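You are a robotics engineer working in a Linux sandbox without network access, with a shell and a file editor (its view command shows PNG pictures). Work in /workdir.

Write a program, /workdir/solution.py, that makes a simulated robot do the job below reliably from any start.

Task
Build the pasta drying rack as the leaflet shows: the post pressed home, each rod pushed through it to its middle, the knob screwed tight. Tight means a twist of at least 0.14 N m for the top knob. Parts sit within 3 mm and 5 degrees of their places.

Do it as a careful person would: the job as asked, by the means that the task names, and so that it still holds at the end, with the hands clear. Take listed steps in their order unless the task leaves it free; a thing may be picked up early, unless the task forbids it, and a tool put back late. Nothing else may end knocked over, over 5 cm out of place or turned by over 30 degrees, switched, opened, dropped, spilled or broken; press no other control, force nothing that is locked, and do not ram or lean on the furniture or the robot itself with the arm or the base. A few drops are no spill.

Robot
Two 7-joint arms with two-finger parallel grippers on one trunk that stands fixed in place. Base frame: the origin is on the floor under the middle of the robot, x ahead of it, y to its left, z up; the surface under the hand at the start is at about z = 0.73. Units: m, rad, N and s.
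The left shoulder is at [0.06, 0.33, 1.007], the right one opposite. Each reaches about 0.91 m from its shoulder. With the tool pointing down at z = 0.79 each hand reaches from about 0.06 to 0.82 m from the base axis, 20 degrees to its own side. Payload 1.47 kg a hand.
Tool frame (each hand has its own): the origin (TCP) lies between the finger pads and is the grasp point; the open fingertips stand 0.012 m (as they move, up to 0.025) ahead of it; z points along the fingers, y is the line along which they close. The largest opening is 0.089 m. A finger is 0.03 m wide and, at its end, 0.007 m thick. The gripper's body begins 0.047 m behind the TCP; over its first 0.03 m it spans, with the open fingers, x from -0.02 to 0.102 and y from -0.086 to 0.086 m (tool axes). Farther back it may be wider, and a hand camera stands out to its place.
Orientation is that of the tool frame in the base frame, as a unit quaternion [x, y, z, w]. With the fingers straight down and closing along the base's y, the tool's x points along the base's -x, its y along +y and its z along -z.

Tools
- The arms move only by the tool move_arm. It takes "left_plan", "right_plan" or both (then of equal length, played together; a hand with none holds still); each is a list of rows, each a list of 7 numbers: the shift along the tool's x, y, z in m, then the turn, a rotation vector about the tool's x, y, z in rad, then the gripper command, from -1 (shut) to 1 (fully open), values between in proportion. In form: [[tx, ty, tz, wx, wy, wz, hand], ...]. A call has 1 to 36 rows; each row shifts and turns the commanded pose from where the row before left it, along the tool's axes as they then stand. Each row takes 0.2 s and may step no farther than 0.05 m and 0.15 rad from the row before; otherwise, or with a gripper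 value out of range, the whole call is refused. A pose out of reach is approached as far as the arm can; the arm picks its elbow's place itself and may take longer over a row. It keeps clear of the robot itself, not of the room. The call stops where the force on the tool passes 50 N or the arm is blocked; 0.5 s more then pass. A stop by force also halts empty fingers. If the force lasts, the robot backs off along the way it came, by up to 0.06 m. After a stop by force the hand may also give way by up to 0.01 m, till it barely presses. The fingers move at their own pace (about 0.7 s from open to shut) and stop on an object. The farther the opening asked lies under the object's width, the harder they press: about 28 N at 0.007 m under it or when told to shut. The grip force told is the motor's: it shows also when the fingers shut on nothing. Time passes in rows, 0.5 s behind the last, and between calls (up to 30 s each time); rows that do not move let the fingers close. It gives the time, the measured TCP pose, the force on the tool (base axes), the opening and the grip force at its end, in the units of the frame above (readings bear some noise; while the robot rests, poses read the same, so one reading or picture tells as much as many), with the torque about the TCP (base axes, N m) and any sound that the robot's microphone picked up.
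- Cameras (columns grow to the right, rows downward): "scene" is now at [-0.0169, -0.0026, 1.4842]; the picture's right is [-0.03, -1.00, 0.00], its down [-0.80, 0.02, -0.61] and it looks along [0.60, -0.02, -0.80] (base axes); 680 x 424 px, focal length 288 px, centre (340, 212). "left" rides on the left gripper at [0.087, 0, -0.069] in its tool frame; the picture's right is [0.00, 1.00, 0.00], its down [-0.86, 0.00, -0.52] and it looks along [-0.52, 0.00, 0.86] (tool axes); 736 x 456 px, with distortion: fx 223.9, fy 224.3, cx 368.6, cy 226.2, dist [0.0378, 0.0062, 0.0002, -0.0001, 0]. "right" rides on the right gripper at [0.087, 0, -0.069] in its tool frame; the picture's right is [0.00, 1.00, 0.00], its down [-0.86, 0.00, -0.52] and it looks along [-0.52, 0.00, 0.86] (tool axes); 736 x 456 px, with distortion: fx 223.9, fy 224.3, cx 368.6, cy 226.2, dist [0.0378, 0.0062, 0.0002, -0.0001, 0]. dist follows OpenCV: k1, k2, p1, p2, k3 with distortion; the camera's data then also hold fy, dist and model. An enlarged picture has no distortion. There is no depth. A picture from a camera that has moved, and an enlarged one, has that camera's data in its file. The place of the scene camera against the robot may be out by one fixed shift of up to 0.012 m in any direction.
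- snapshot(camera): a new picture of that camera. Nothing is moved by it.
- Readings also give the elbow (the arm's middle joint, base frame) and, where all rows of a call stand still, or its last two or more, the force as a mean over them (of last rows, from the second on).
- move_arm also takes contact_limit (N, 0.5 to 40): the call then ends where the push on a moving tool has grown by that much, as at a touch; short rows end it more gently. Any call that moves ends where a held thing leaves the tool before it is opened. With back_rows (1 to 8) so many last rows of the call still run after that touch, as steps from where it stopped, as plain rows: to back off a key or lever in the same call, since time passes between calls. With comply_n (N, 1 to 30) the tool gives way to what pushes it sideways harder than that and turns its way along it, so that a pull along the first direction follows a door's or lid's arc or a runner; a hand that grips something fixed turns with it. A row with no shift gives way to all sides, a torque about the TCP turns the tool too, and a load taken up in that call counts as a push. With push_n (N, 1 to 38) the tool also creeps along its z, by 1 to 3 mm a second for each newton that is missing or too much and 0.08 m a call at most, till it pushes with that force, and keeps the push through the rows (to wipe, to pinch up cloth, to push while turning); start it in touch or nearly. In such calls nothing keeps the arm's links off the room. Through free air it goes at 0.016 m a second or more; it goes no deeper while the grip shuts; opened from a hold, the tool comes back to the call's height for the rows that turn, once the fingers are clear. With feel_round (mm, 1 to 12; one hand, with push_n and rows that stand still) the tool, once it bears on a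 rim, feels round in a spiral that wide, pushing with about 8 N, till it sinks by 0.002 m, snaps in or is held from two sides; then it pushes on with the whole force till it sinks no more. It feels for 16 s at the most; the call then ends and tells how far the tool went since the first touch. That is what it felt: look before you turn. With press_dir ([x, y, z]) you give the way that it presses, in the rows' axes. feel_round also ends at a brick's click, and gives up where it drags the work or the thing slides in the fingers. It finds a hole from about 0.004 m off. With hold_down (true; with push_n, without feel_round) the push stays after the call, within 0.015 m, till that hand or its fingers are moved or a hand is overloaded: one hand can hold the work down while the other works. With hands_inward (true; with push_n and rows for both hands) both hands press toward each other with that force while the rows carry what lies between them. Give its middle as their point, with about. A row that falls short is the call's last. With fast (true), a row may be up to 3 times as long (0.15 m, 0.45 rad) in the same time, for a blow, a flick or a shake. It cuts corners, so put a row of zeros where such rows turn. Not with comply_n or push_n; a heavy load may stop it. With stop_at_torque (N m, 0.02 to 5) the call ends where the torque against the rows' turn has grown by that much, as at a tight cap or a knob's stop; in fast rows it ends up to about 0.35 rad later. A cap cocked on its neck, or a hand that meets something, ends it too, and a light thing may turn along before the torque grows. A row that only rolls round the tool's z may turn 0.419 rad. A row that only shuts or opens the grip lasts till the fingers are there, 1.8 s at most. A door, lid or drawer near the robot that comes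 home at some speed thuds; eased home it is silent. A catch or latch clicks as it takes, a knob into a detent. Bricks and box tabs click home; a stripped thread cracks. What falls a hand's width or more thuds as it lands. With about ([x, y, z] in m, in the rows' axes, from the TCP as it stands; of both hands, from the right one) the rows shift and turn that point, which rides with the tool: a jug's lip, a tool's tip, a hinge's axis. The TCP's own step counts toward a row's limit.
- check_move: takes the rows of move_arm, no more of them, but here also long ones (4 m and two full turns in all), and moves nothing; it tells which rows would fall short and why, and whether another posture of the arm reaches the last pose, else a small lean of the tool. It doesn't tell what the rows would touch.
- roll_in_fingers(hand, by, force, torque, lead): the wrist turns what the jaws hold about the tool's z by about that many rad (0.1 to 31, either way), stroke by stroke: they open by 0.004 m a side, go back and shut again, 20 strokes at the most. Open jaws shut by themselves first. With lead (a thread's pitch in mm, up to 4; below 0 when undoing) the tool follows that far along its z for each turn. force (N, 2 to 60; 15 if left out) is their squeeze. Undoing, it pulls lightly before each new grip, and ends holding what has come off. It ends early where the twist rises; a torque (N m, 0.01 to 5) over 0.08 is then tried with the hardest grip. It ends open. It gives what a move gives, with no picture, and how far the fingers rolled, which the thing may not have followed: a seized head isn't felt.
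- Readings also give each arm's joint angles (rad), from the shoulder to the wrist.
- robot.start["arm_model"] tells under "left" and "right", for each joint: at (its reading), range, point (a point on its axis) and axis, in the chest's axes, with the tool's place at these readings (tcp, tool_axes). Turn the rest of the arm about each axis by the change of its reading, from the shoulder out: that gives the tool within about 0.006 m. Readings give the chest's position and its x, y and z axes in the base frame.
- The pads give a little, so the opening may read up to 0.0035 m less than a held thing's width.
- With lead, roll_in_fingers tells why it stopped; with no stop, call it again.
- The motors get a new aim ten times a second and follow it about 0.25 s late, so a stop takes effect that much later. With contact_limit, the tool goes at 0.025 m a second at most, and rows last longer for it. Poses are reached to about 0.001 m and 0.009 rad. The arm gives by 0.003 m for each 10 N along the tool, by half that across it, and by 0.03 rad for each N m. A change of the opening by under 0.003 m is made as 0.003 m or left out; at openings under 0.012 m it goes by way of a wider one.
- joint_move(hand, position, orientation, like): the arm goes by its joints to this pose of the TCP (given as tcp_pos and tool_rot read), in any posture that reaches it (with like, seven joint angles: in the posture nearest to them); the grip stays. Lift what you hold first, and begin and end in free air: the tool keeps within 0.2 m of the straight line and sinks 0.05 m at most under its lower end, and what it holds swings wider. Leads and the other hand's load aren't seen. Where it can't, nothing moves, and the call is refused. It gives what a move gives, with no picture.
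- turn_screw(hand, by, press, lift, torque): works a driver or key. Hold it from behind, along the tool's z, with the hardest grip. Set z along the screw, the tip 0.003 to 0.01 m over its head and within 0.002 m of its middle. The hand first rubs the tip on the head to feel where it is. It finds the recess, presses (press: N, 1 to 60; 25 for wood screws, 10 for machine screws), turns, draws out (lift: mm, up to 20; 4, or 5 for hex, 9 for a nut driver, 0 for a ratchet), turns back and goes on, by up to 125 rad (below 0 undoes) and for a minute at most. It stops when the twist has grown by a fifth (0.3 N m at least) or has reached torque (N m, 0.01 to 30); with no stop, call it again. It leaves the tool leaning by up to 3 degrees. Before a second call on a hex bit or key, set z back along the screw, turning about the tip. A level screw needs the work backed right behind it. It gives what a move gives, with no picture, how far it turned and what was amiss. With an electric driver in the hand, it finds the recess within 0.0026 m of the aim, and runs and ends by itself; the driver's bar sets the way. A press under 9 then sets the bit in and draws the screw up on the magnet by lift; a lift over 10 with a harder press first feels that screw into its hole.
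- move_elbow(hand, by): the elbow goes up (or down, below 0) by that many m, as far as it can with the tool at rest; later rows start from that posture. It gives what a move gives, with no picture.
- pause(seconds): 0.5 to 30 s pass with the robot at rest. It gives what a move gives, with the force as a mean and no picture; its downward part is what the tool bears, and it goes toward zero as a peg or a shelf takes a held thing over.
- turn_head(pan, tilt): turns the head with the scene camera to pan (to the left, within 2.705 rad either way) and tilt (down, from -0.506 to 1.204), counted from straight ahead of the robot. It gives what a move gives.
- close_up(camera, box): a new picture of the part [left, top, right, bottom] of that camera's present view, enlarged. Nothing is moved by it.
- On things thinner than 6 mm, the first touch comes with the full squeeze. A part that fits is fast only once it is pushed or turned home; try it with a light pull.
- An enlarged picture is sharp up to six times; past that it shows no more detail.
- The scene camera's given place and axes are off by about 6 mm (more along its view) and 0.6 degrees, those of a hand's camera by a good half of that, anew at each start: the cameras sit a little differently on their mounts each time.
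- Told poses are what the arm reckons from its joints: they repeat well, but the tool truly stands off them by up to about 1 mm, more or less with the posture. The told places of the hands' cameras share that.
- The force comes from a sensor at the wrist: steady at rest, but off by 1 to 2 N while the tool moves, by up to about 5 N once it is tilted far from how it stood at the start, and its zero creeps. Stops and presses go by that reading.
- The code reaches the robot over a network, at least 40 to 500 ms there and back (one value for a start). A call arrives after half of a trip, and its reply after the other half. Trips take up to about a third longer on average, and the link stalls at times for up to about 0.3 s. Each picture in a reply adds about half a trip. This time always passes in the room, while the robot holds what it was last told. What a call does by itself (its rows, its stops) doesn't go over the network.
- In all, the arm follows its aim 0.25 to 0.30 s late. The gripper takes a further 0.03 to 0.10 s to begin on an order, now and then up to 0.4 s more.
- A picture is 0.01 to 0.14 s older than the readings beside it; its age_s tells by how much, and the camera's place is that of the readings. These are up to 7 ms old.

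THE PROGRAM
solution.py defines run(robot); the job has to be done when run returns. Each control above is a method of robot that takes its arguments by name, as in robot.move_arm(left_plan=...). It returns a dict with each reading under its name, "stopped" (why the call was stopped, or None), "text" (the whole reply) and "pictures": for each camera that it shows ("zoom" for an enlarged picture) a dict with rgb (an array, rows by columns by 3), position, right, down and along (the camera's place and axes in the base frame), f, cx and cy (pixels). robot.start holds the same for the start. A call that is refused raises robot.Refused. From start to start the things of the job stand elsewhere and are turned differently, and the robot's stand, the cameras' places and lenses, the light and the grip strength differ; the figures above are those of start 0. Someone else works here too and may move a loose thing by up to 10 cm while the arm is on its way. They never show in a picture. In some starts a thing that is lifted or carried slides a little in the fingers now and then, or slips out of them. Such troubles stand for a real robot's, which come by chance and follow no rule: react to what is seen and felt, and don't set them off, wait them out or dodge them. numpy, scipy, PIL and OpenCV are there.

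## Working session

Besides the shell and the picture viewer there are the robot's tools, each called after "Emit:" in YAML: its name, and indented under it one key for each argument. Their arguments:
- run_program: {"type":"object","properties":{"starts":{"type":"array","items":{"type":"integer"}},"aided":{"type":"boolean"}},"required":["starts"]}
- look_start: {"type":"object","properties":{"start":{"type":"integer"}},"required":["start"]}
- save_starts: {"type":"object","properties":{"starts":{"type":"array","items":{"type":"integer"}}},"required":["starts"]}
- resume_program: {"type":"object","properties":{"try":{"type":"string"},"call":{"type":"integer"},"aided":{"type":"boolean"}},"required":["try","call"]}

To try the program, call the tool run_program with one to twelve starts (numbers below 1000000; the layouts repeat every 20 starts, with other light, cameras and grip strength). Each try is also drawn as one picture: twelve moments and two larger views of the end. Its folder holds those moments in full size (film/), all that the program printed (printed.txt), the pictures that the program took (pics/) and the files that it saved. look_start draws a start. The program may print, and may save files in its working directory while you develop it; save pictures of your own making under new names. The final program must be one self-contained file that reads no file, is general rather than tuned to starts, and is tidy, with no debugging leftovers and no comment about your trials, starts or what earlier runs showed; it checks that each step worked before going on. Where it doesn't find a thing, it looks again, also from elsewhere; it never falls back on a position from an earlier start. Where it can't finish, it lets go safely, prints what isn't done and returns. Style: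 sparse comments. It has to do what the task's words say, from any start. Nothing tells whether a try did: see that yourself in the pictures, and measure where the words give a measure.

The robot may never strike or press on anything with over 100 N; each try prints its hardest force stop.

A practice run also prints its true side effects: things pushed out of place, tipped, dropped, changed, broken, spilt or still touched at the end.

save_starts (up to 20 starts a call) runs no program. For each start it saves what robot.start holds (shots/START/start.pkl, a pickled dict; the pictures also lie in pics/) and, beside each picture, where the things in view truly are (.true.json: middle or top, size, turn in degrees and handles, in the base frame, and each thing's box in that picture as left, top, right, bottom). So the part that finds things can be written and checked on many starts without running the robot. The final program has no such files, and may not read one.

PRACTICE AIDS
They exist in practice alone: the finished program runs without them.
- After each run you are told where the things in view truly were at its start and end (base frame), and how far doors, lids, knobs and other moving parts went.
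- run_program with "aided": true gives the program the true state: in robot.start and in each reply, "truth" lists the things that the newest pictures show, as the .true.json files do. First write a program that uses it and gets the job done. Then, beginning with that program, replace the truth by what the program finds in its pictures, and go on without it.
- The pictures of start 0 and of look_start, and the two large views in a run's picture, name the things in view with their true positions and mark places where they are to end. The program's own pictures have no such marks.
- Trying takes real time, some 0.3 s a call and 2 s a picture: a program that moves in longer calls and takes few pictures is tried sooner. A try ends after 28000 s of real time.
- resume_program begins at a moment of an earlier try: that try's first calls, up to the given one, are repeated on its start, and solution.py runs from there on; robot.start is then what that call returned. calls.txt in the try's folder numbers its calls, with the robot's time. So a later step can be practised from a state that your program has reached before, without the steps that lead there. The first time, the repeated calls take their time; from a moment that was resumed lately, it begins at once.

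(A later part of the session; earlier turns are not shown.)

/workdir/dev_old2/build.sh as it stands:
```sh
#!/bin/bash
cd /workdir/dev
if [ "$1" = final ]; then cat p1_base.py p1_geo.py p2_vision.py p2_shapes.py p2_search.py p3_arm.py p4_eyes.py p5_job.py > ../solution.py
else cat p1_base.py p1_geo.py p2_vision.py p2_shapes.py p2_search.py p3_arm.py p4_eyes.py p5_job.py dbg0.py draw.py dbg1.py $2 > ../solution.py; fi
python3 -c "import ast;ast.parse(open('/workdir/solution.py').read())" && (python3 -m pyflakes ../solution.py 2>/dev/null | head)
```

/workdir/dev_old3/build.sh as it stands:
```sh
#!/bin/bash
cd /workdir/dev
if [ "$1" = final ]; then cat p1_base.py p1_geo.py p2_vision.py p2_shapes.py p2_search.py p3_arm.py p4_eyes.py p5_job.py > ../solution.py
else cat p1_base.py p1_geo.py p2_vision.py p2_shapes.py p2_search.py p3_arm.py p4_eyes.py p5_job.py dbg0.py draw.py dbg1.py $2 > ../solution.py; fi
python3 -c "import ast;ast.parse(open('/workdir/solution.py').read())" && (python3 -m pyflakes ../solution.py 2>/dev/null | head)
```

```bash
cd /workdir && sed -n "826,1130p" runs/029_start72/log.txt | grep -v '^#[0-9]* pic\|pause\|route \|check ok\|^  d[0-9]*$\|trim\|recognise' | sed 's/array(//g; s/, /,/g; s/  */ /g; s/T=.*op=/op=/; s/ey=[-0-9.]*//' | cut -c1-190 | head -150
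```

```text
 TROUBLE in travel test drop knob row 7 at [ 0.5 -0.3 0.81]
#529 t=835.3 R n=1 p=[0.4977,-0.2953,0.8092] F=[-0.08,-0.12,0.43] op=0.0199/0.1 q=[2.0,-0.5,-1.9,2.3,-0.7,0.8,0.7]  
#530 t=836.5 R n=2 p=[0.4982,-0.2961,0.8694] F=[-0.3,-0.2,0.5] op=0.0199/0.0 q=[1.8,-0.4,-1.7,2.3,-0.5,0.9,0.5]  
#532 t=839.8 R n=10 p=[0.3907,-0.4506,1.0512] F=[0.2,0.1,0.5] op=0.0199/0.3 q=[1.0,-0.9,-0.9,2.2,-0.6,1.6,0.3]  
 find rack [566.49 -56.22 729.53 -0. 0.02 16.62]
 d070 rack [[0.93,0.9,0.92]]
#540 t=847.5 R n=9 p=[0.53,-0.2684,0.8763] F=[-0.1,0.2,0.7] op=0.0488/0.1 q=[2.1,-0.6,-1.8,2.0,-0.6,1.2,0.5]  
 examine knob ([ 539.2 ,-264.92, 743.5 , 1.75, 9.42, 0.65]),[ 0.5417,-0.2654, 0.7583]))
#544 t=851.8 R n=6 p=[0.5553,-0.2671,0.842] F=[-0.2,0.0,0.5] op=0.0488/0.0 q=[2.3,-0.7,-2.0,1.9,-0.6,1.2,0.7]  
#546 t=855.8 R n=5 contact_limit=6 p=[0.545,-0.2652,0.7832] F=[-0.9,0.5,1.9] op=0.0488/0.1 q=[2.3,-0.8,-2.1,2.0,-0.7,1.0,0.8]  ['stopped in row 5 (right hand): touch']
#547 t=856.8 R n=1 p=[0.5477,-0.2669,0.7975] F=[-0.4,-0.1,0.3] op=0.0488/0.1 q=[2.3,-0.8,-2.1,1.9,-0.7,1.1,0.8]  
#548 t=858.0 R n=1 p=[0.548,-0.2667,0.7978] F=[-0.33,0.1,0.47] op=0.0369/0.0 q=[2.3,-0.8,-2.1,1.9,-0.7,1.1,0.8]  
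#549 t=860.3 R n=9 contact_limit=6 p=[0.5465,-0.2668,0.7845] F=[-1.3,0.1,3.5] op=0.0369/0.2 q=[2.3,-0.8,-2.1,2.0,-0.7,1.0,0.8]  ['stopped in row 8 (right hand): touch']
#550 t=861.8 R n=4 push_n=8 press_dir=[0.16 0. 0.99] p=[0.5467,-0.2665,0.7841] F=[-1.79,-0.55,7.19] op=0.0372/1.2 q=[2.3,-0.8,-2.1,2.0,-0.7,1.0,0.8]  
#551 t=862.8 R n=1 p=[0.5467,-0.2665,0.7844] F=[-1.5,0.5,3.9] op=0.0372/0.2 q=[2.3,-0.8,-2.1,2.0,-0.7,1.1,0.8]  
#552 t=864.0 R n=1 p=[0.5473,-0.2674,0.7846] F=[-0.82,-1.1,5.01] op=0.0325/28.1 q=[2.3,-0.8,-2.1,2.0,-0.7,1.1,0.8]  
#553 t=868.6 R n=19 push_n=8 press_dir=[ 0.15 -0. 0.99] p=[0.5518,-0.2317,0.7749] F=[-0.4,-0.2,0.8] op=0.0315/27.6 q=[2.4,-0.8,-2.1,1.9,-0.7,1.0,0.8]  
#554 t=869.8 R n=1 p=[0.5519,-0.2319,0.7748] F=[-0.24,-0.25,0.47] op=0.0488/0.0 q=[2.4,-0.8,-2.1,1.9,-0.7,1.0,0.8]  
#555 t=871.0 R n=2 p=[0.5616,-0.2338,0.8342] F=[-0.2,-0.3,0.4] op=0.0488/0.1 q=[2.4,-0.8,-2.0,1.8,-0.7,1.2,0.8]  
 take False [ 543.72 -265.91 772.87 -177.73 15.84 14.25]
 d075 bad_take [[0.78],[0.65]]
#557 t=873.0 R n=5 p=[0.5232,-0.2648,0.8911] F=[-0.2,-0.2,0.6] op=0.0488/0.2 q=[2.1,-0.6,-1.7,2.0,-0.6,1.2,0.5]  
 examine knob ([ 546.21,-230.82, 760.19, 179.09, 0. , 3.68]),[ 0.5468,-0.2311, 0.7452]))
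#561 t=878.3 R n=9 p=[0.4857,-0.2438,0.7996] F=[-0.1,0.0,0.6] op=0.0488/0.0 q=[1.6,-1.0,-1.8,2.7,-2.7,0.7,1.8]  
#564 t=881.5 R n=8 p=[0.479,-0.2421,0.8602] F=[-0.1,-0.2,0.5] op=0.0488/0.0 q=[1.6,-0.7,-1.4,2.5,-1.1,0.7,0.8]  
 examine knob ([ 546.92,-229.21, 736.22, 5.57, -1.13, -0.21]),[ 0.5466,-0.2307, 0.7511]))
#568 t=886.4 R n=9 p=[0.5433,-0.2378,0.8348] F=[-0.5,-0.2,0.5] op=0.0488/0.1 q=[2.0,-0.9,-1.7,2.1,-1.0,1.1,-0.3]  
#570 t=890.4 R n=5 contact_limit=6 p=[0.5466,-0.2322,0.7651] F=[-0.1,-0.1,0.5] op=0.0488/0.1 q=[2.2,-1.0,-1.9,2.1,-1.2,1.0,-0.2]  
#571 t=891.6 R n=1 p=[0.5464,-0.2324,0.7654] F=[-0.1,-0.08,0.81] op=0.0329/27.9 q=[2.2,-1.0,-1.9,2.1,-1.2,1.0,-0.2]  
 take True [ 546.35 -231.73 765.87 -151.56 -93.04 -7.39]
 d078 take [[0.73],[0.65]]
 held [ 0.25 -0.63 29.55 -152.12 -93.93 -0.77]
#573 t=897.2 R n=22 p=[0.3904,-0.4498,1.0492] F=[-0.1,-0.2,0.4] op=0.0329/27.6 q=[1.1,-1.0,-0.9,2.2,-0.7,1.7,0.4]  ['heard: thud']
#574 t=898.4 joint_move R n=0 p=[0.39,-0.45,1.0495] F=[-0.2,0.1,0.2] op=0.0329/28.1 q=[0.9,-0.8,-0.9,2.2,-0.6,1.6,0.2]  
#576 t=902.6 R n=15 p=[0.5389,-0.3058,0.8097] F=[0.0,-0.2,0.5] op=0.0329/28.5 q=[1.9,-0.8,-1.8,2.2,-1.0,0.9,-0.4]  
#578 t=910.9 R n=36 p=[0.3331,-0.2357,1.1246] F=[-0.1,-0.1,0.5] op=0.0329/28.5 q=[0.8,-0.7,-0.3,2.1,-0.2,1.6,1.1]  
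#579 t=914.3 R n=13 p=[0.5668,-0.0574,1.1241] F=[-0.1,0.0,0.4] op=0.0329/28.0 q=[0.7,0.4,-0.4,1.0,0.2,1.7,1.0]  
 TROUBLE in in_hand the knob has slipped
 d079 bad_in_hand [[0.45]]
#583 t=920.1 R n=5 contact_limit=10 p=[0.5668,-0.0583,1.1747] F=[0.0,0.0,0.3] op=0.0329/27.5 q=[0.6,0.7,-0.3,0.4,0.2,2.1,1.0]  
#585 t=955.8 R n=36 contact_limit=10 p=[0.5422,-0.2658,0.8097] F=[-0.1,-0.2,0.3] op=0.0329/27.8 q=[0.4,0.3,-0.3,2.2,0.3,0.6,-1.2]  
#586 t=958.2 R n=2 contact_limit=10 p=[0.5467,-0.23,0.8058] F=[0.1,-0.1,0.3] op=0.0329/28.2 q=[0.4,0.3,-0.3,2.2,0.3,0.6,-1.1]  
#587 t=961.0 R n=13 contact_limit=4 p=[0.5461,-0.231,0.7745] F=[-0.4,-0.1,0.4] op=0.0329/28.2 q=[0.4,0.4,-0.2,2.2,0.3,0.5,-1.1]  ['stopped in row 10 (right hand): touch']
#588 t=962.1 R n=1 p=[0.5463,-0.2305,0.7754] F=[0.0,-0.54,0.71] op=0.0412/0.1 q=[0.4,0.4,-0.2,2.2,0.3,0.5,-1.1]  
#589 t=963.5 R n=2 p=[0.5423,-0.2356,0.8348] F=[-0.1,-0.1,0.6] op=0.0412/0.1 q=[0.4,0.2,-0.3,2.2,0.2,0.7,-1.1]  
#591 t=968.0 R n=17 p=[0.3902,-0.4489,1.0501] F=[-0.1,0.0,0.5] op=0.0412/0.0 q=[0.0,-0.5,-0.3,2.2,-0.1,1.4,-0.2]  
#592 t=969.9 joint_move R n=0 p=[0.3902,-0.4502,1.0498] F=[-0.1,-0.2,0.4] op=0.0412/0.0 q=[0.9,-0.8,-0.8,2.2,-0.6,1.6,0.2]  
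 find rack [ 629.99 -142.74 730.31 -0.13 -0.03 20.7 ]
 d080 rack [[0.91,0.83,0.38]]
#602 t=979.7 R n=9 p=[0.4847,-0.2411,0.8531] F=[0.2,-0.1,0.3] op=0.0492/0.1 q=[1.5,-0.3,-1.4,2.6,-0.6,0.4,0.5]  
 examine knob ([ 551.67,-230.12, 736.21, -1.71, -4.89, 0.18]),[ 0.5504,-0.2297, 0.7512]))
#606 t=986.3 R n=19 p=[0.5573,-0.2461,0.8335] F=[0.0,-0.1,0.3] op=0.0492/0.0 q=[2.3,-0.6,-2.1,2.0,-0.3,0.9,1.5]  
#607 t=987.5 R n=2 p=[0.558,-0.2483,0.8335] F=[0.0,0.1,0.7] op=0.0492/0.1 q=[2.3,-0.6,-2.1,2.0,-0.3,0.9,1.5]  
#610 t=992.7 R n=18 p=[0.5095,-0.2863,0.8665] F=[-0.2,-0.2,0.7] op=0.0492/0.0 q=[1.6,-0.8,-1.5,2.4,-0.9,0.8,-0.4]  
 examine knob ([ 550.35,-227.37, 736.02, 6.57, -1.4 , -0.28]),[ 0.55 ,-0.2291, 0.7509]))
#614 t=999.1 R n=17 p=[0.5526,-0.2365,0.8362] F=[-0.3,-0.3,0.4] op=0.0492/0.1 q=[2.4,-0.5,-2.2,2.1,-0.4,0.9,1.6]  
#616 t=1003.2 R n=5 contact_limit=6 p=[0.5502,-0.2308,0.765] F=[-0.2,-0.1,0.4] op=0.0492/0.1 q=[2.5,-0.7,-2.3,2.1,-0.6,0.8,1.7]  
#617 t=1004.6 R n=1 p=[0.5504,-0.2309,0.7653] F=[-0.32,0.0,0.52] op=0.0329/27.8 q=[2.5,-0.7,-2.3,2.1,-0.6,0.8,1.7]  
 take True [ 550.7 -230.34 765.11 -149.28 96.27 8.24]
 d086 take [[0.71],[0.63]]
 held [ 0.22 -1.55 30.16 -148.21 96.29 3.6 ]
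#619 t=1010.6 R n=24 p=[0.3882,-0.4501,1.0497] F=[-0.2,0.0,0.8] op=0.0329/28.1 q=[2.1,0.5,-2.6,2.2,0.3,1.4,-0.6]  
#620 joint_move REFUSED it found no way there; nothing moved
#622 t=1014.3 R n=12 p=[0.4635,-0.3276,0.8101] F=[-0.1,0.1,0.4] op=0.0329/28.1 q=[1.9,-0.2,-2.0,2.4,-0.2,0.7,1.3]  
#624 t=1017.4 R n=24 p=[0.4623,-0.3287,1.0535] F=[-0.1,-0.3,0.3] op=0.0/22.8 q=[1.9,0.4,-2.2,2.0,0.4,1.5,0.8]  ['heard: thud','stopped in row 11 (right hand): the held thing left the tool; t
 TROUBLE in travel the right hand fell short by 0.259 m (stopped in row 11 (right hand): the held thing left the tool; the commanded pose is now the measured one)
#627 t=1021.0 R n=1 p=[0.4624,-0.3285,1.0534] F=[-0.35,-0.25,0.52] op=0.0199/0.0 q=[1.9,0.4,-2.2,2.0,0.4,1.5,0.8]  
#628 t=1022.4 R n=2 p=[0.4656,-0.3335,1.1139] F=[-0.1,-0.3,0.7] op=0.0199/0.1 q=[1.9,0.4,-2.2,1.8,0.4,1.6,0.8]  
#630 t=1025.5 R n=10 p=[0.3896,-0.4501,1.0499] F=[-0.2,-0.1,0.5] op=0.0199/0.0 q=[2.1,0.5,-2.6,2.2,0.2,1.4,-0.6]  
#631 t=1029.0 joint_move R n=0 p=[0.3895,-0.4503,1.0493] F=[-0.4,0.0,0.7] op=0.0199/0.1 q=[0.9,-0.8,-0.9,2.2,-0.6,1.6,0.2]  
 find rack [ 628.72 -142.38 730.26 -0.09 -0.04 20.91]
 d087 rack [[0.92,0.85,0.38]]
#639 t=1036.1 R n=6 p=[0.4493,-0.4201,0.8788] F=[-0.4,0.1,0.6] op=0.0488/0.1 q=[1.3,-0.4,-1.5,2.3,-0.5,1.1,0.4]  
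 examine knob ([ 465.38,-423.95, 738.61, 0.18, -0.01, 0. ]),[ 0.4654,-0.424 , 0.7536]))
#643 t=1038.8 R n=3 p=[0.4648,-0.424,0.839] F=[-0.4,0.2,0.5] op=0.0488/0.0 q=[1.4,-0.4,-1.6,2.4,-0.6,0.8,0.4]  
#645 t=1042.9 R n=4 contact_limit=6 p=[0.4649,-0.4242,0.768] F=[-0.2,0.2,0.4] op=0.0488/0.1 q=[1.8,-0.5,-2.0,2.4,-0.8,0.7,0.6]  
#646 t=1044.2 R n=1 p=[0.465,-0.4243,0.7683] F=[-0.42,-0.04,0.55] op=0.0329/27.9 q=[1.8,-0.5,-2.0,2.4,-0.8,0.7,0.6]  
 take True [ 465.31 -424.06 768.65 178.83 -20.44 0.06]
 d092 take [[0.94],[0.94]]
 held [ 0.42 -0.48 29.65 -178.41 20.66 0.58]
#648 t=1046.5 R n=6 p=[0.5038,-0.3587,0.8101] F=[-0.3,-0.3,0.4] op=0.0329/26.9 q=[1.9,-0.5,-1.9,2.3,-0.7,0.8,0.7]  
#650 t=1052.4 R n=24 p=[0.6284,-0.1411,1.1238] F=[-0.3,-0.2,0.7] op=0.0329/27.9 q=[3.1,-0.7,-2.1,0.7,-0.7,1.9,1.1]  
 in hand [ 0.05 -0.73 -0.12 -0.35 0.12 -0. ]
 d093 inhand [[0.77]]
#652 t=1054.5 R n=4 contact_limit=8 p=[0.6277,-0.1411,1.1111] F=[-0.07,-0.08,0.26] op=0.0329/27.7 q=[3.0,-0.7,-2.1,0.8,-0.6,1.8,1.2]  
#653 t=1055.9 R n=3 contact_limit=8 p=[0.6287,-0.1412,1.112] F=[-0.2,-0.3,0.25] op=0.0329/28.2 q=[3.0,-0.7,-2.1,0.9,-0.6,1.8,1.2]  
#655 t=1060.4 L n=17 p=[0.5243,0.0036,1.1368] F=[0.08,-1.72,1.14] op=0.0104/0.1 q=[1.1,0.1,-0.7,1.6,0.5,1.3,0.5]  
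 sight: held moved [-0.23 0.25 -1.59 0.1 0.28 0. ] rack [ 628.49 -142.9 730.92 -0.22 -0.11 20.89]
 d094 sight [[0.0,0.25,0.41,0.82],[0.0,0.0,0.21,0.84],[0.93,0.85,0.43,0.71]]
#659 t=1063.4 R n=3 contact_limit=8 p=[0.6277,-0.1407,1.1093] F=[-0.17,0.03,0.35] op=0.0329/28.5 q=[3.0,-0.7,-2.1,0.9,-0.6,1.8,1.2]  
#660 t=1064.8 R n=3 contact_limit=8 p=[0.6277,-0.1419,1.1093] F=[-0.11,-0.12,0.4] op=0.0329/28.0 q=[3.0,-0.7,-2.1,0.9,-0.6,1.8,1.2]  
 sight: held moved [ 0.38 -1.08 -0.42 -0.23 -0.03 0. ] rack [ 628.6 -143.86 731.33 -0.21 -0.12 20.77]
 d095 sight [[0.0,0.54,0.46,0.86],[0.0,0.0,0.23,0.88],[0.92,0.9,0.39,0.85]]
#664 t=1068.0 R n=3 contact_limit=8 p=[0.6276,-0.1418,1.1082] F=[0.09,-0.18,0.47] op=0.0329/28.0 q=[3.0,-0.7,-2.1,0.9,-0.6,1.8,1.2]  
#665 t=1069.4 R n=10 contact_limit=3 p=[0.6276,-0.1416,1.1072] F=[-0.1,0.0,0.9] op=0.0329/27.7 q=[3.0,-0.7,-2.1,0.9,-0.6,1.8,1.2]  ['stopped in row 4 (right hand): touch']
#666 t=1070.9 R n=3 contact_limit=8 p=[0.6274,-0.1413,1.1146] F=[-0.24,-0.27,0.55] op=0.0329/28.2 q=[3.0,-0.7,-2.1,0.8,-0.6,1.9,1.2]  
 sight: held moved [ 0.41 -0.78 -0.36 0.11 0.06 0. ] rack [ 628.57 -144.41 731.1 -0.27 -0.12 20.74]
 d096 sight [[0.0,0.58,0.47,0.84],[0.0,0.0,0.21,0.86],[0.93,0.92,0.41,0.88]]
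#670 t=1074.1 R n=3 contact_limit=8 p=[0.6272,-0.1409,1.1096] F=[-0.11,0.05,0.32] op=0.0329/27.8 q=[3.0,-0.7,-2.1,0.9,-0.6,1.8,1.2]  
 sight: held moved [ 0.06 -0.64 -0.15 -0.22 0.11 -0. ] rack [ 628.74 -145.11 730.99 -0.22 -0.12 20.67]
 d097 sight [[0.0,0.54,0.46,0.83],[0.0,0.0,0.19,0.86],[0.92,0.91,0.42,0.88]]
#674 t=1077.2 R n=3 contact_limit=8 p=[0.6284,-0.1413,1.1085] F=[-0.17,-0.17,0.35] op=0.0329/28.5 q=[3.0,-0.7,-2.1,0.9,-0.6,1.8,1.2]  
#675 t=1078.5 R n=3 contact_limit=8 p=[0.627,-0.1408,1.1083] F=[-0.28,-0.12,0.56] op=0.0329/28.3 q=[3.0,-0.7,-2.1,0.9,-0.6,1.8,1.2]  
#676 t=1080.1 R n=10 contact_limit=3 p=[0.6272,-0.1409,1.1071] F=[-0.4,-0.5,1.0] op=0.0329/27.9 q=[3.0,-0.7,-2.1,0.9,-0.6,1.8,1.2]  ['stopped in row 4 (right hand): touch']
#677 t=1081.6 R n=3 contact_limit=8 p=[0.6276,-0.141,1.1155] F=[-0.16,-0.58,0.44] op=0.0329/28.2 q=[3.0,-0.7,-2.1,0.8,-0.6,1.9,1.2]  
#678 t=1083.0 R n=3 contact_limit=8 p=[0.6275,-0.1411,1.1155] F=[-0.28,-0.25,0.22] op=0.0329/27.8 q=[3.0,-0.7,-2.1,0.8,-0.6,1.8,1.2]  
 sight: held moved [ 0.31 -0.35 -0.17 0.13 0.13 0. ] rack [ 628.75 -145.17 730.67 -0.31 -0.1 20.65]
 d098 sight [[0.0,0.46,0.43,0.83],[0.0,0.0,0.23,0.89],[0.94,0.9,0.43,0.88]]
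#682 t=1086.2 R n=3 contact_limit=8 p=[0.6279,-0.1401,1.1099] F=[-0.13,-0.17,0.46] op=0.0329/27.6 q=[3.0,-0.7,-2.1,0.9,-0.6,1.8,1.2]  
 sight: held moved [ 0. -0.32 -0.1 -0.02 0.04 0. ] rack [ 628.86 -145.43 730.87 -0.19 -0.13 20.65]
 d099 sight [[0.0,0.62,0.46,0.86],[0.0,0.0,0.26,0.86],[0.93,0.92,0.4,0.88]]
#686 t=1089.3 R n=3 contact_limit=8 p=[0.6278,-0.1412,1.1084] F=[-0.07,-0.22,0.39] op=0.0329/27.8 q=[3.0,-0.7,-2.1,0.9,-0.6,1.8,1.2]  
#687 t=1090.9 R n=10 contact_limit=3 p=[0.6279,-0.1413,1.1072] F=[0.0,-0.3,1.1] op=0.0329/28.3 q=[3.0,-0.7,-2.1,0.9,-0.6,1.8,1.2]  ['stopped in row 4 (right hand): touch']
#689 t=1093.6 L n=1 p=[0.5243,0.0038,1.1368] F=[-0.09,-1.45,1.17] op=0.0304/0.0 q=[1.1,0.1,-0.7,1.6,0.5,1.3,0.5]  
#690 t=1094.8 L n=2 p=[0.5208,0.0292,1.1906] F=[-0.6,-1.2,0.7] op=0.0304/0.0 q=[1.1,0.1,-0.7,1.4,0.5,1.4,0.5]  
#692 t=1099.0 L n=12 p=[0.3905,0.4493,1.0506] F=[0.1,-1.0,1.1] op=0.0304/0.0 q=[0.7,-0.7,-0.8,2.2,-0.5,1.5,0.1]  
#694 t=1102.5 R n=5 contact_limit=10 p=[0.6269,-0.142,1.1359] F=[-0.2,-0.5,0.3] op=0.0329/28.2 q=[3.1,-0.9,-1.7,0.6,-1.1,2.1,1.2]  ['right hand out of reach,approached as far as the arm can:
#696 t=1130.7 R n=20 contact_limit=10 p=[0.4654,-0.4247,0.7875] F=[0.0,-0.2,0.4] op=0.0329/27.7 q=[1.5,-1.6,-1.5,2.3,-1.5,1.6,0.9]  
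#697 t=1132.3 R n=1 contact_limit=10 p=[0.4654,-0.4243,0.8089] F=[0.0,0.0,0.1] op=0.0329/27.7 q=[1.5,-1.6,-1.4,2.3,-1.5,1.7,0.9]  
#698 t=1135.5 R n=13 contact_limit=4 p=[0.4659,-0.4246,0.7685] F=[-0.1,0.1,0.7] op=0.0329/28.2 q=[1.5,-1.6,-1.5,2.3,-1.6,1.6,0.9]  ['stopped in row 12 (right hand): touch']
#699 t=1136.7 R n=1 p=[0.466,-0.4247,0.7685] F=[0.05,0.02,0.5] op=0.0409/0.0 q=[1.5,-1.6,-1.5,2.3,-1.6,1.6,0.9]  
#700 t=1137.9 R n=2 p=[0.4653,-0.4245,0.8283] F=[-0.2,0.0,0.6] op=0.0409/0.1 q=[1.5,-1.5,-1.4,2.3,-1.4,1.7,0.9]  
#702 t=1140.9 R n=9 p=[0.3905,-0.4483,1.0501] F=[0.1,0.0,0.2] op=0.0409/0.0 q=[1.5,-1.4,-0.8,2.1,-1.0,2.1,0.7]  
#703 t=1142.5 joint_move R n=0 p=[0.3899,-0.45,1.05] F=[0.0,0.0,0.4] op=0.0409/0.0 q=[0.9,-0.8,-0.9,2.2,-0.6,1.6,0.2]  
 find rack [ 628.42 -143.61 729.81 -0.31 -0.01 20.54]
 d100 rack [[0.93,0.91,0.45]]
```

```bash
cd /workdir; ls; wc -l dev/p*.py; cat dev/build.sh
```

```text
dev
dev_old1
dev_old2
dev_old3
dev_old4
dev_old5
dev_old6
lg.sh
m.png
mont.py
pics
runs
shots
solution.py
start0
   95 dev/p1_base.py
   14 dev/p1_geo.py
  177 dev/p2_search.py
  159 dev/p2_shapes.py
  208 dev/p2_vision.py
  158 dev/p3_arm.py
   43 dev/p4_eyes.py
  350 dev/p5_bench.py
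  529 dev/p6_job.py
 1733 total
#!/bin/bash
cd /workdir/dev
P="p1_base.py p1_geo.py p2_vision.py p2_shapes.py p2_search.py p3_arm.py p4_eyes.py p5_bench.py p6_job.py"
if [ "$1" = final ]; then cat $P > ../solution.py
else cat $P dbg0.py draw.py dbg1.py $2 > ../solution.py; fi
python3 -c "import ast;ast.parse(open('/workdir/solution.py').read())" && (python3 -m pyflakes ../solution.py 2>/dev/null | head)
```

```bash
cd /workdir; cat dev/p3_arm.py
```

```text
ARM_LENGTH, WRIST = 0.71, 0.247  # shoulder to wrist, wrist to TCP
# Balls (x, y, z, radius) round the gripper's body, its camera and the wrist, in the tool frame.
HAND = [(0.08, 0, -0.07, 0.03), (0.04, 0, -0.09, 0.035), (0, 0.025, -0.09, 0.04), (0, -0.025, -0.09, 0.04),
        (0, 0, -0.13, 0.05), (0, 0, -0.18, 0.05), (0, 0, -0.24, 0.06)]
FINGER = [(0.002, 0.008, 0.017), (0.008, -0.02, 0.02), (0.022, -0.055, 0.025)]


class Arm:
    """One arm: keeps the commanded pose and turns goals into rows."""

    def __init__(self, robot, side):
        self.robot, self.side = robot, side
        model = robot.start["arm_model"][side]
        self.shoulder = np.add(model["point"][0], robot.start["chest position"])
        self.sign = np.sign(self.shoulder[1])
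        self.roll_sign = np.sign(np.dot(model["axis"][6], model["tool_axes"][2]))
        self.heard = []
        self.read(robot.start)
        self.aim = self.tcp.copy()
        self.width = FULL_OPENING
        self.load = self.source = None  # the loose part it carries, in the tool frame, and where it took it

    def read(self, reply):
        get = lambda name: reply[f"{self.side}_{name}"]
        self.tcp = pose(get("tcp_pos"), Rotation.from_quat(get("tool_rot")).as_matrix())
        self.force = np.array(reply.get(f"{self.side}_mean force", get("contact_force")))
        self.torque, self.opening = np.array(get("wrist_torque")), get("opening")
        self.joints, self.elbow = np.array(get("joint angles")), np.array(get("elbow"))
        self.heard += [line for line in reply["text"].splitlines() if line.startswith("heard")]
        return reply["stopped"]

    def outward(self, p):
        return heading(np.asarray(p) - self.shoulder)

    def overreach(self, T):
        """How much too far from the shoulder the wrist would be with the tool at T."""
        return norm(backed(T, WRIST)[:3, 3] - self.shoulder) - ARM_LENGTH

    def bodies(self):
        """What the arm hides from a camera."""
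        ends = self.shoulder, self.elbow, backed(self.tcp, WRIST)[:3, 3]
        links = [Body(Link(norm(b - a)), Frame(pose(a, rot(between(EZ, b - a))))) for a, b in zip(ends, ends[1:])]
        return [Body(Gripper(self.opening), Frame(self.tcp)), *links]

    def balls(self, T):
        """What the hand, its load and the forearm take up with the tool at T."""
        half = max(self.width, self.opening) / 2
        balls = np.array(HAND + [(0, s * (half + y), z, radius) for y, z, radius in FINGER for s in (1, -1)])
        if self.load:
            balls = np.vstack([balls, beads(self.load.shape, self.load.T)])
        wrist = backed(T, WRIST)[:3, 3]
        back = -toward(self.outward(wrist))
        return np.vstack([np.column_stack([carry(T, balls[:, :3]), balls[:, 3]]),
                          [*(wrist + 0.08 * back), 0.07], [*(wrist + 0.18 * back + 0.04 * EZ), 0.06]])

    def path(self, A, B, step, turn):
        """Poses from A to B; the wrist rolls the way that keeps it off its limit."""
        swing = between(A[:3, 2], B[:3, 2])
        roll = heading((rot(swing) @ A[:3, :3]).T @ B[:3, 0])
        if abs(roll) > 1.2:
            sweeps = wrap(np.diff([self.outward(T[:3, 3]) for T in (self.tcp, A, B)]))
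            done = heading((rot(between(self.tcp[:3, 2], A[:3, 2])) @ self.tcp[:3, :3]).T @ A[:3, 0])
            wrist = wrap(self.joints[6] * self.roll_sign + done + sweeps[0]) + sweeps[1]
            roll = min(roll + np.array([0, 2 * PI, -2 * PI]), key=lambda r: abs(wrist + r) + 0.1 * abs(r))
        shift = B[:3, 3] - A[:3, 3]
        n = int(np.ceil(max(norm(shift) / step, np.hypot(norm(swing), roll) / turn) - 1e-6))
        return [pose(A[:3, 3] + shift * s, rot(swing * s) @ A[:3, :3] @ rot(EZ * roll * s))
                for s in np.linspace(0, 1, n + 1)[1:]]

    def trace(self, goals, step, turn):
        return [T for A, B in zip([self.aim, *goals], goals) for T in self.path(A, B, step, turn)] or [goals[-1]]

    def plan(self, poses):
        hand = np.clip(2 * self.width / FULL_OPENING - 1, -1, 1)
        steps = [inv(A) @ B for A, B in zip([self.aim, *poses], poses)]
        return {f"{self.side}_plan": [[float(v) for v in (*S[:3, 3], *rotvec(S[:3, :3]), hand)] for S in steps]}

    def reaches(self, *goals):
        try:
            return "every row is in reach" in self.robot.check_move(**self.plan(self.trace(goals, 0.2, 0.7)[:36]))["text"]
        except self.robot.Refused:
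            return False

    def play(self, poses, rest=0, **options):
        """Runs through poses; gives why it stopped, or None."""
        poses = list(poses) + [poses[-1]] * rest
        for first in range(0, len(poses), 36):
            part = poses[first:first + 36]
            stopped = self.read(self.robot.move_arm(**self.plan(part), **options))
            self.aim = self.tcp.copy() if stopped else part[-1]
            if stopped:
                return stopped
        return None

    def move(self, *goals, step=0.04, turn=0.14, **options):
        return self.play(self.trace(goals, step, turn), **options)

    def press(self, poses, force, **options):
        """Runs through poses while pressing straight down."""
        self.play(poses, push_n=force, press_dir=[float(v) for v in -self.aim[2, :3]], **options)
        self.aim = self.tcp.copy()

    def miss(self, T):
        D = inv(T) @ self.tcp
        return norm(D[:3, 3]), norm(rotvec(D[:3, :3]))

    def go(self, *goals, **options):
        """A move through free air that has to arrive."""
        stopped = self.move(*goals, **options)
        for retries in (2, 1, 0):
            far, off = self.miss(goals[-1])
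            if norm(self.force) > 12:
                self.aim = self.tcp.copy()
                self.move(pose(unit(self.force) * 0.01) @ self.aim)
                raise Trouble(f"the {self.side} hand has met something")
            if stopped or not retries or far > 0.05 or (far < 2 * MM and off < 0.015):
                break
            self.aim = self.tcp.copy()
            stopped = self.move(goals[-1], **options)
        if far > 5 * MM or off > 0.04:
            self.aim = self.tcp.copy()
            raise Trouble(f"the {self.side} hand fell short by {far:.3f} m ({stopped or 'out of reach'})")

    def trim(self, goal, step=0.01):
        """A short, wary move that ends as near to goal as the arm can."""
        zero = self.force
        self.go(goal, step=step, rest=2, contact_limit=8)
        for _ in range(2):
            far, off = self.miss(goal)
            if (far < 0.8 * MM and off < 0.008) or norm(self.force - zero) > 4:
                break
            D = inv(goal) @ self.tcp
            self.aim = goal @ pose(0.6 * D[:3, 3], rot(0.6 * rotvec(D[:3, :3])))
            self.move(goal, rest=2, contact_limit=8)

    def take_posture(self, T, joints):
        """Goes to T by the joints, in the posture nearest to these."""
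        with suppress(self.robot.Refused):
            self.read(self.robot.joint_move(hand=self.side, like=joints, position=T[:3, 3].tolist(),
                                            orientation=Rotation.from_matrix(T[:3, :3]).as_quat().tolist()))
        self.aim = self.tcp.copy()

    def roll(self, by, torque):
        """Turns the knob between the fingers. Gives whether the twist rose to the torque."""
        stopped = self.read(self.robot.roll_in_fingers(hand=self.side, by=by, torque=torque, lead=float(np.sign(by)) * KNOB_PITCH))
        self.aim, self.width = self.tcp.copy(), self.opening
        return "torque" in (stopped or "")

    def grip(self, width):
        self.width = width
        self.play([self.aim])
        return self.opening

    def rest(self):
        self.read(self.robot.pause(seconds=0.5))
        self.aim = self.tcp.copy()
```

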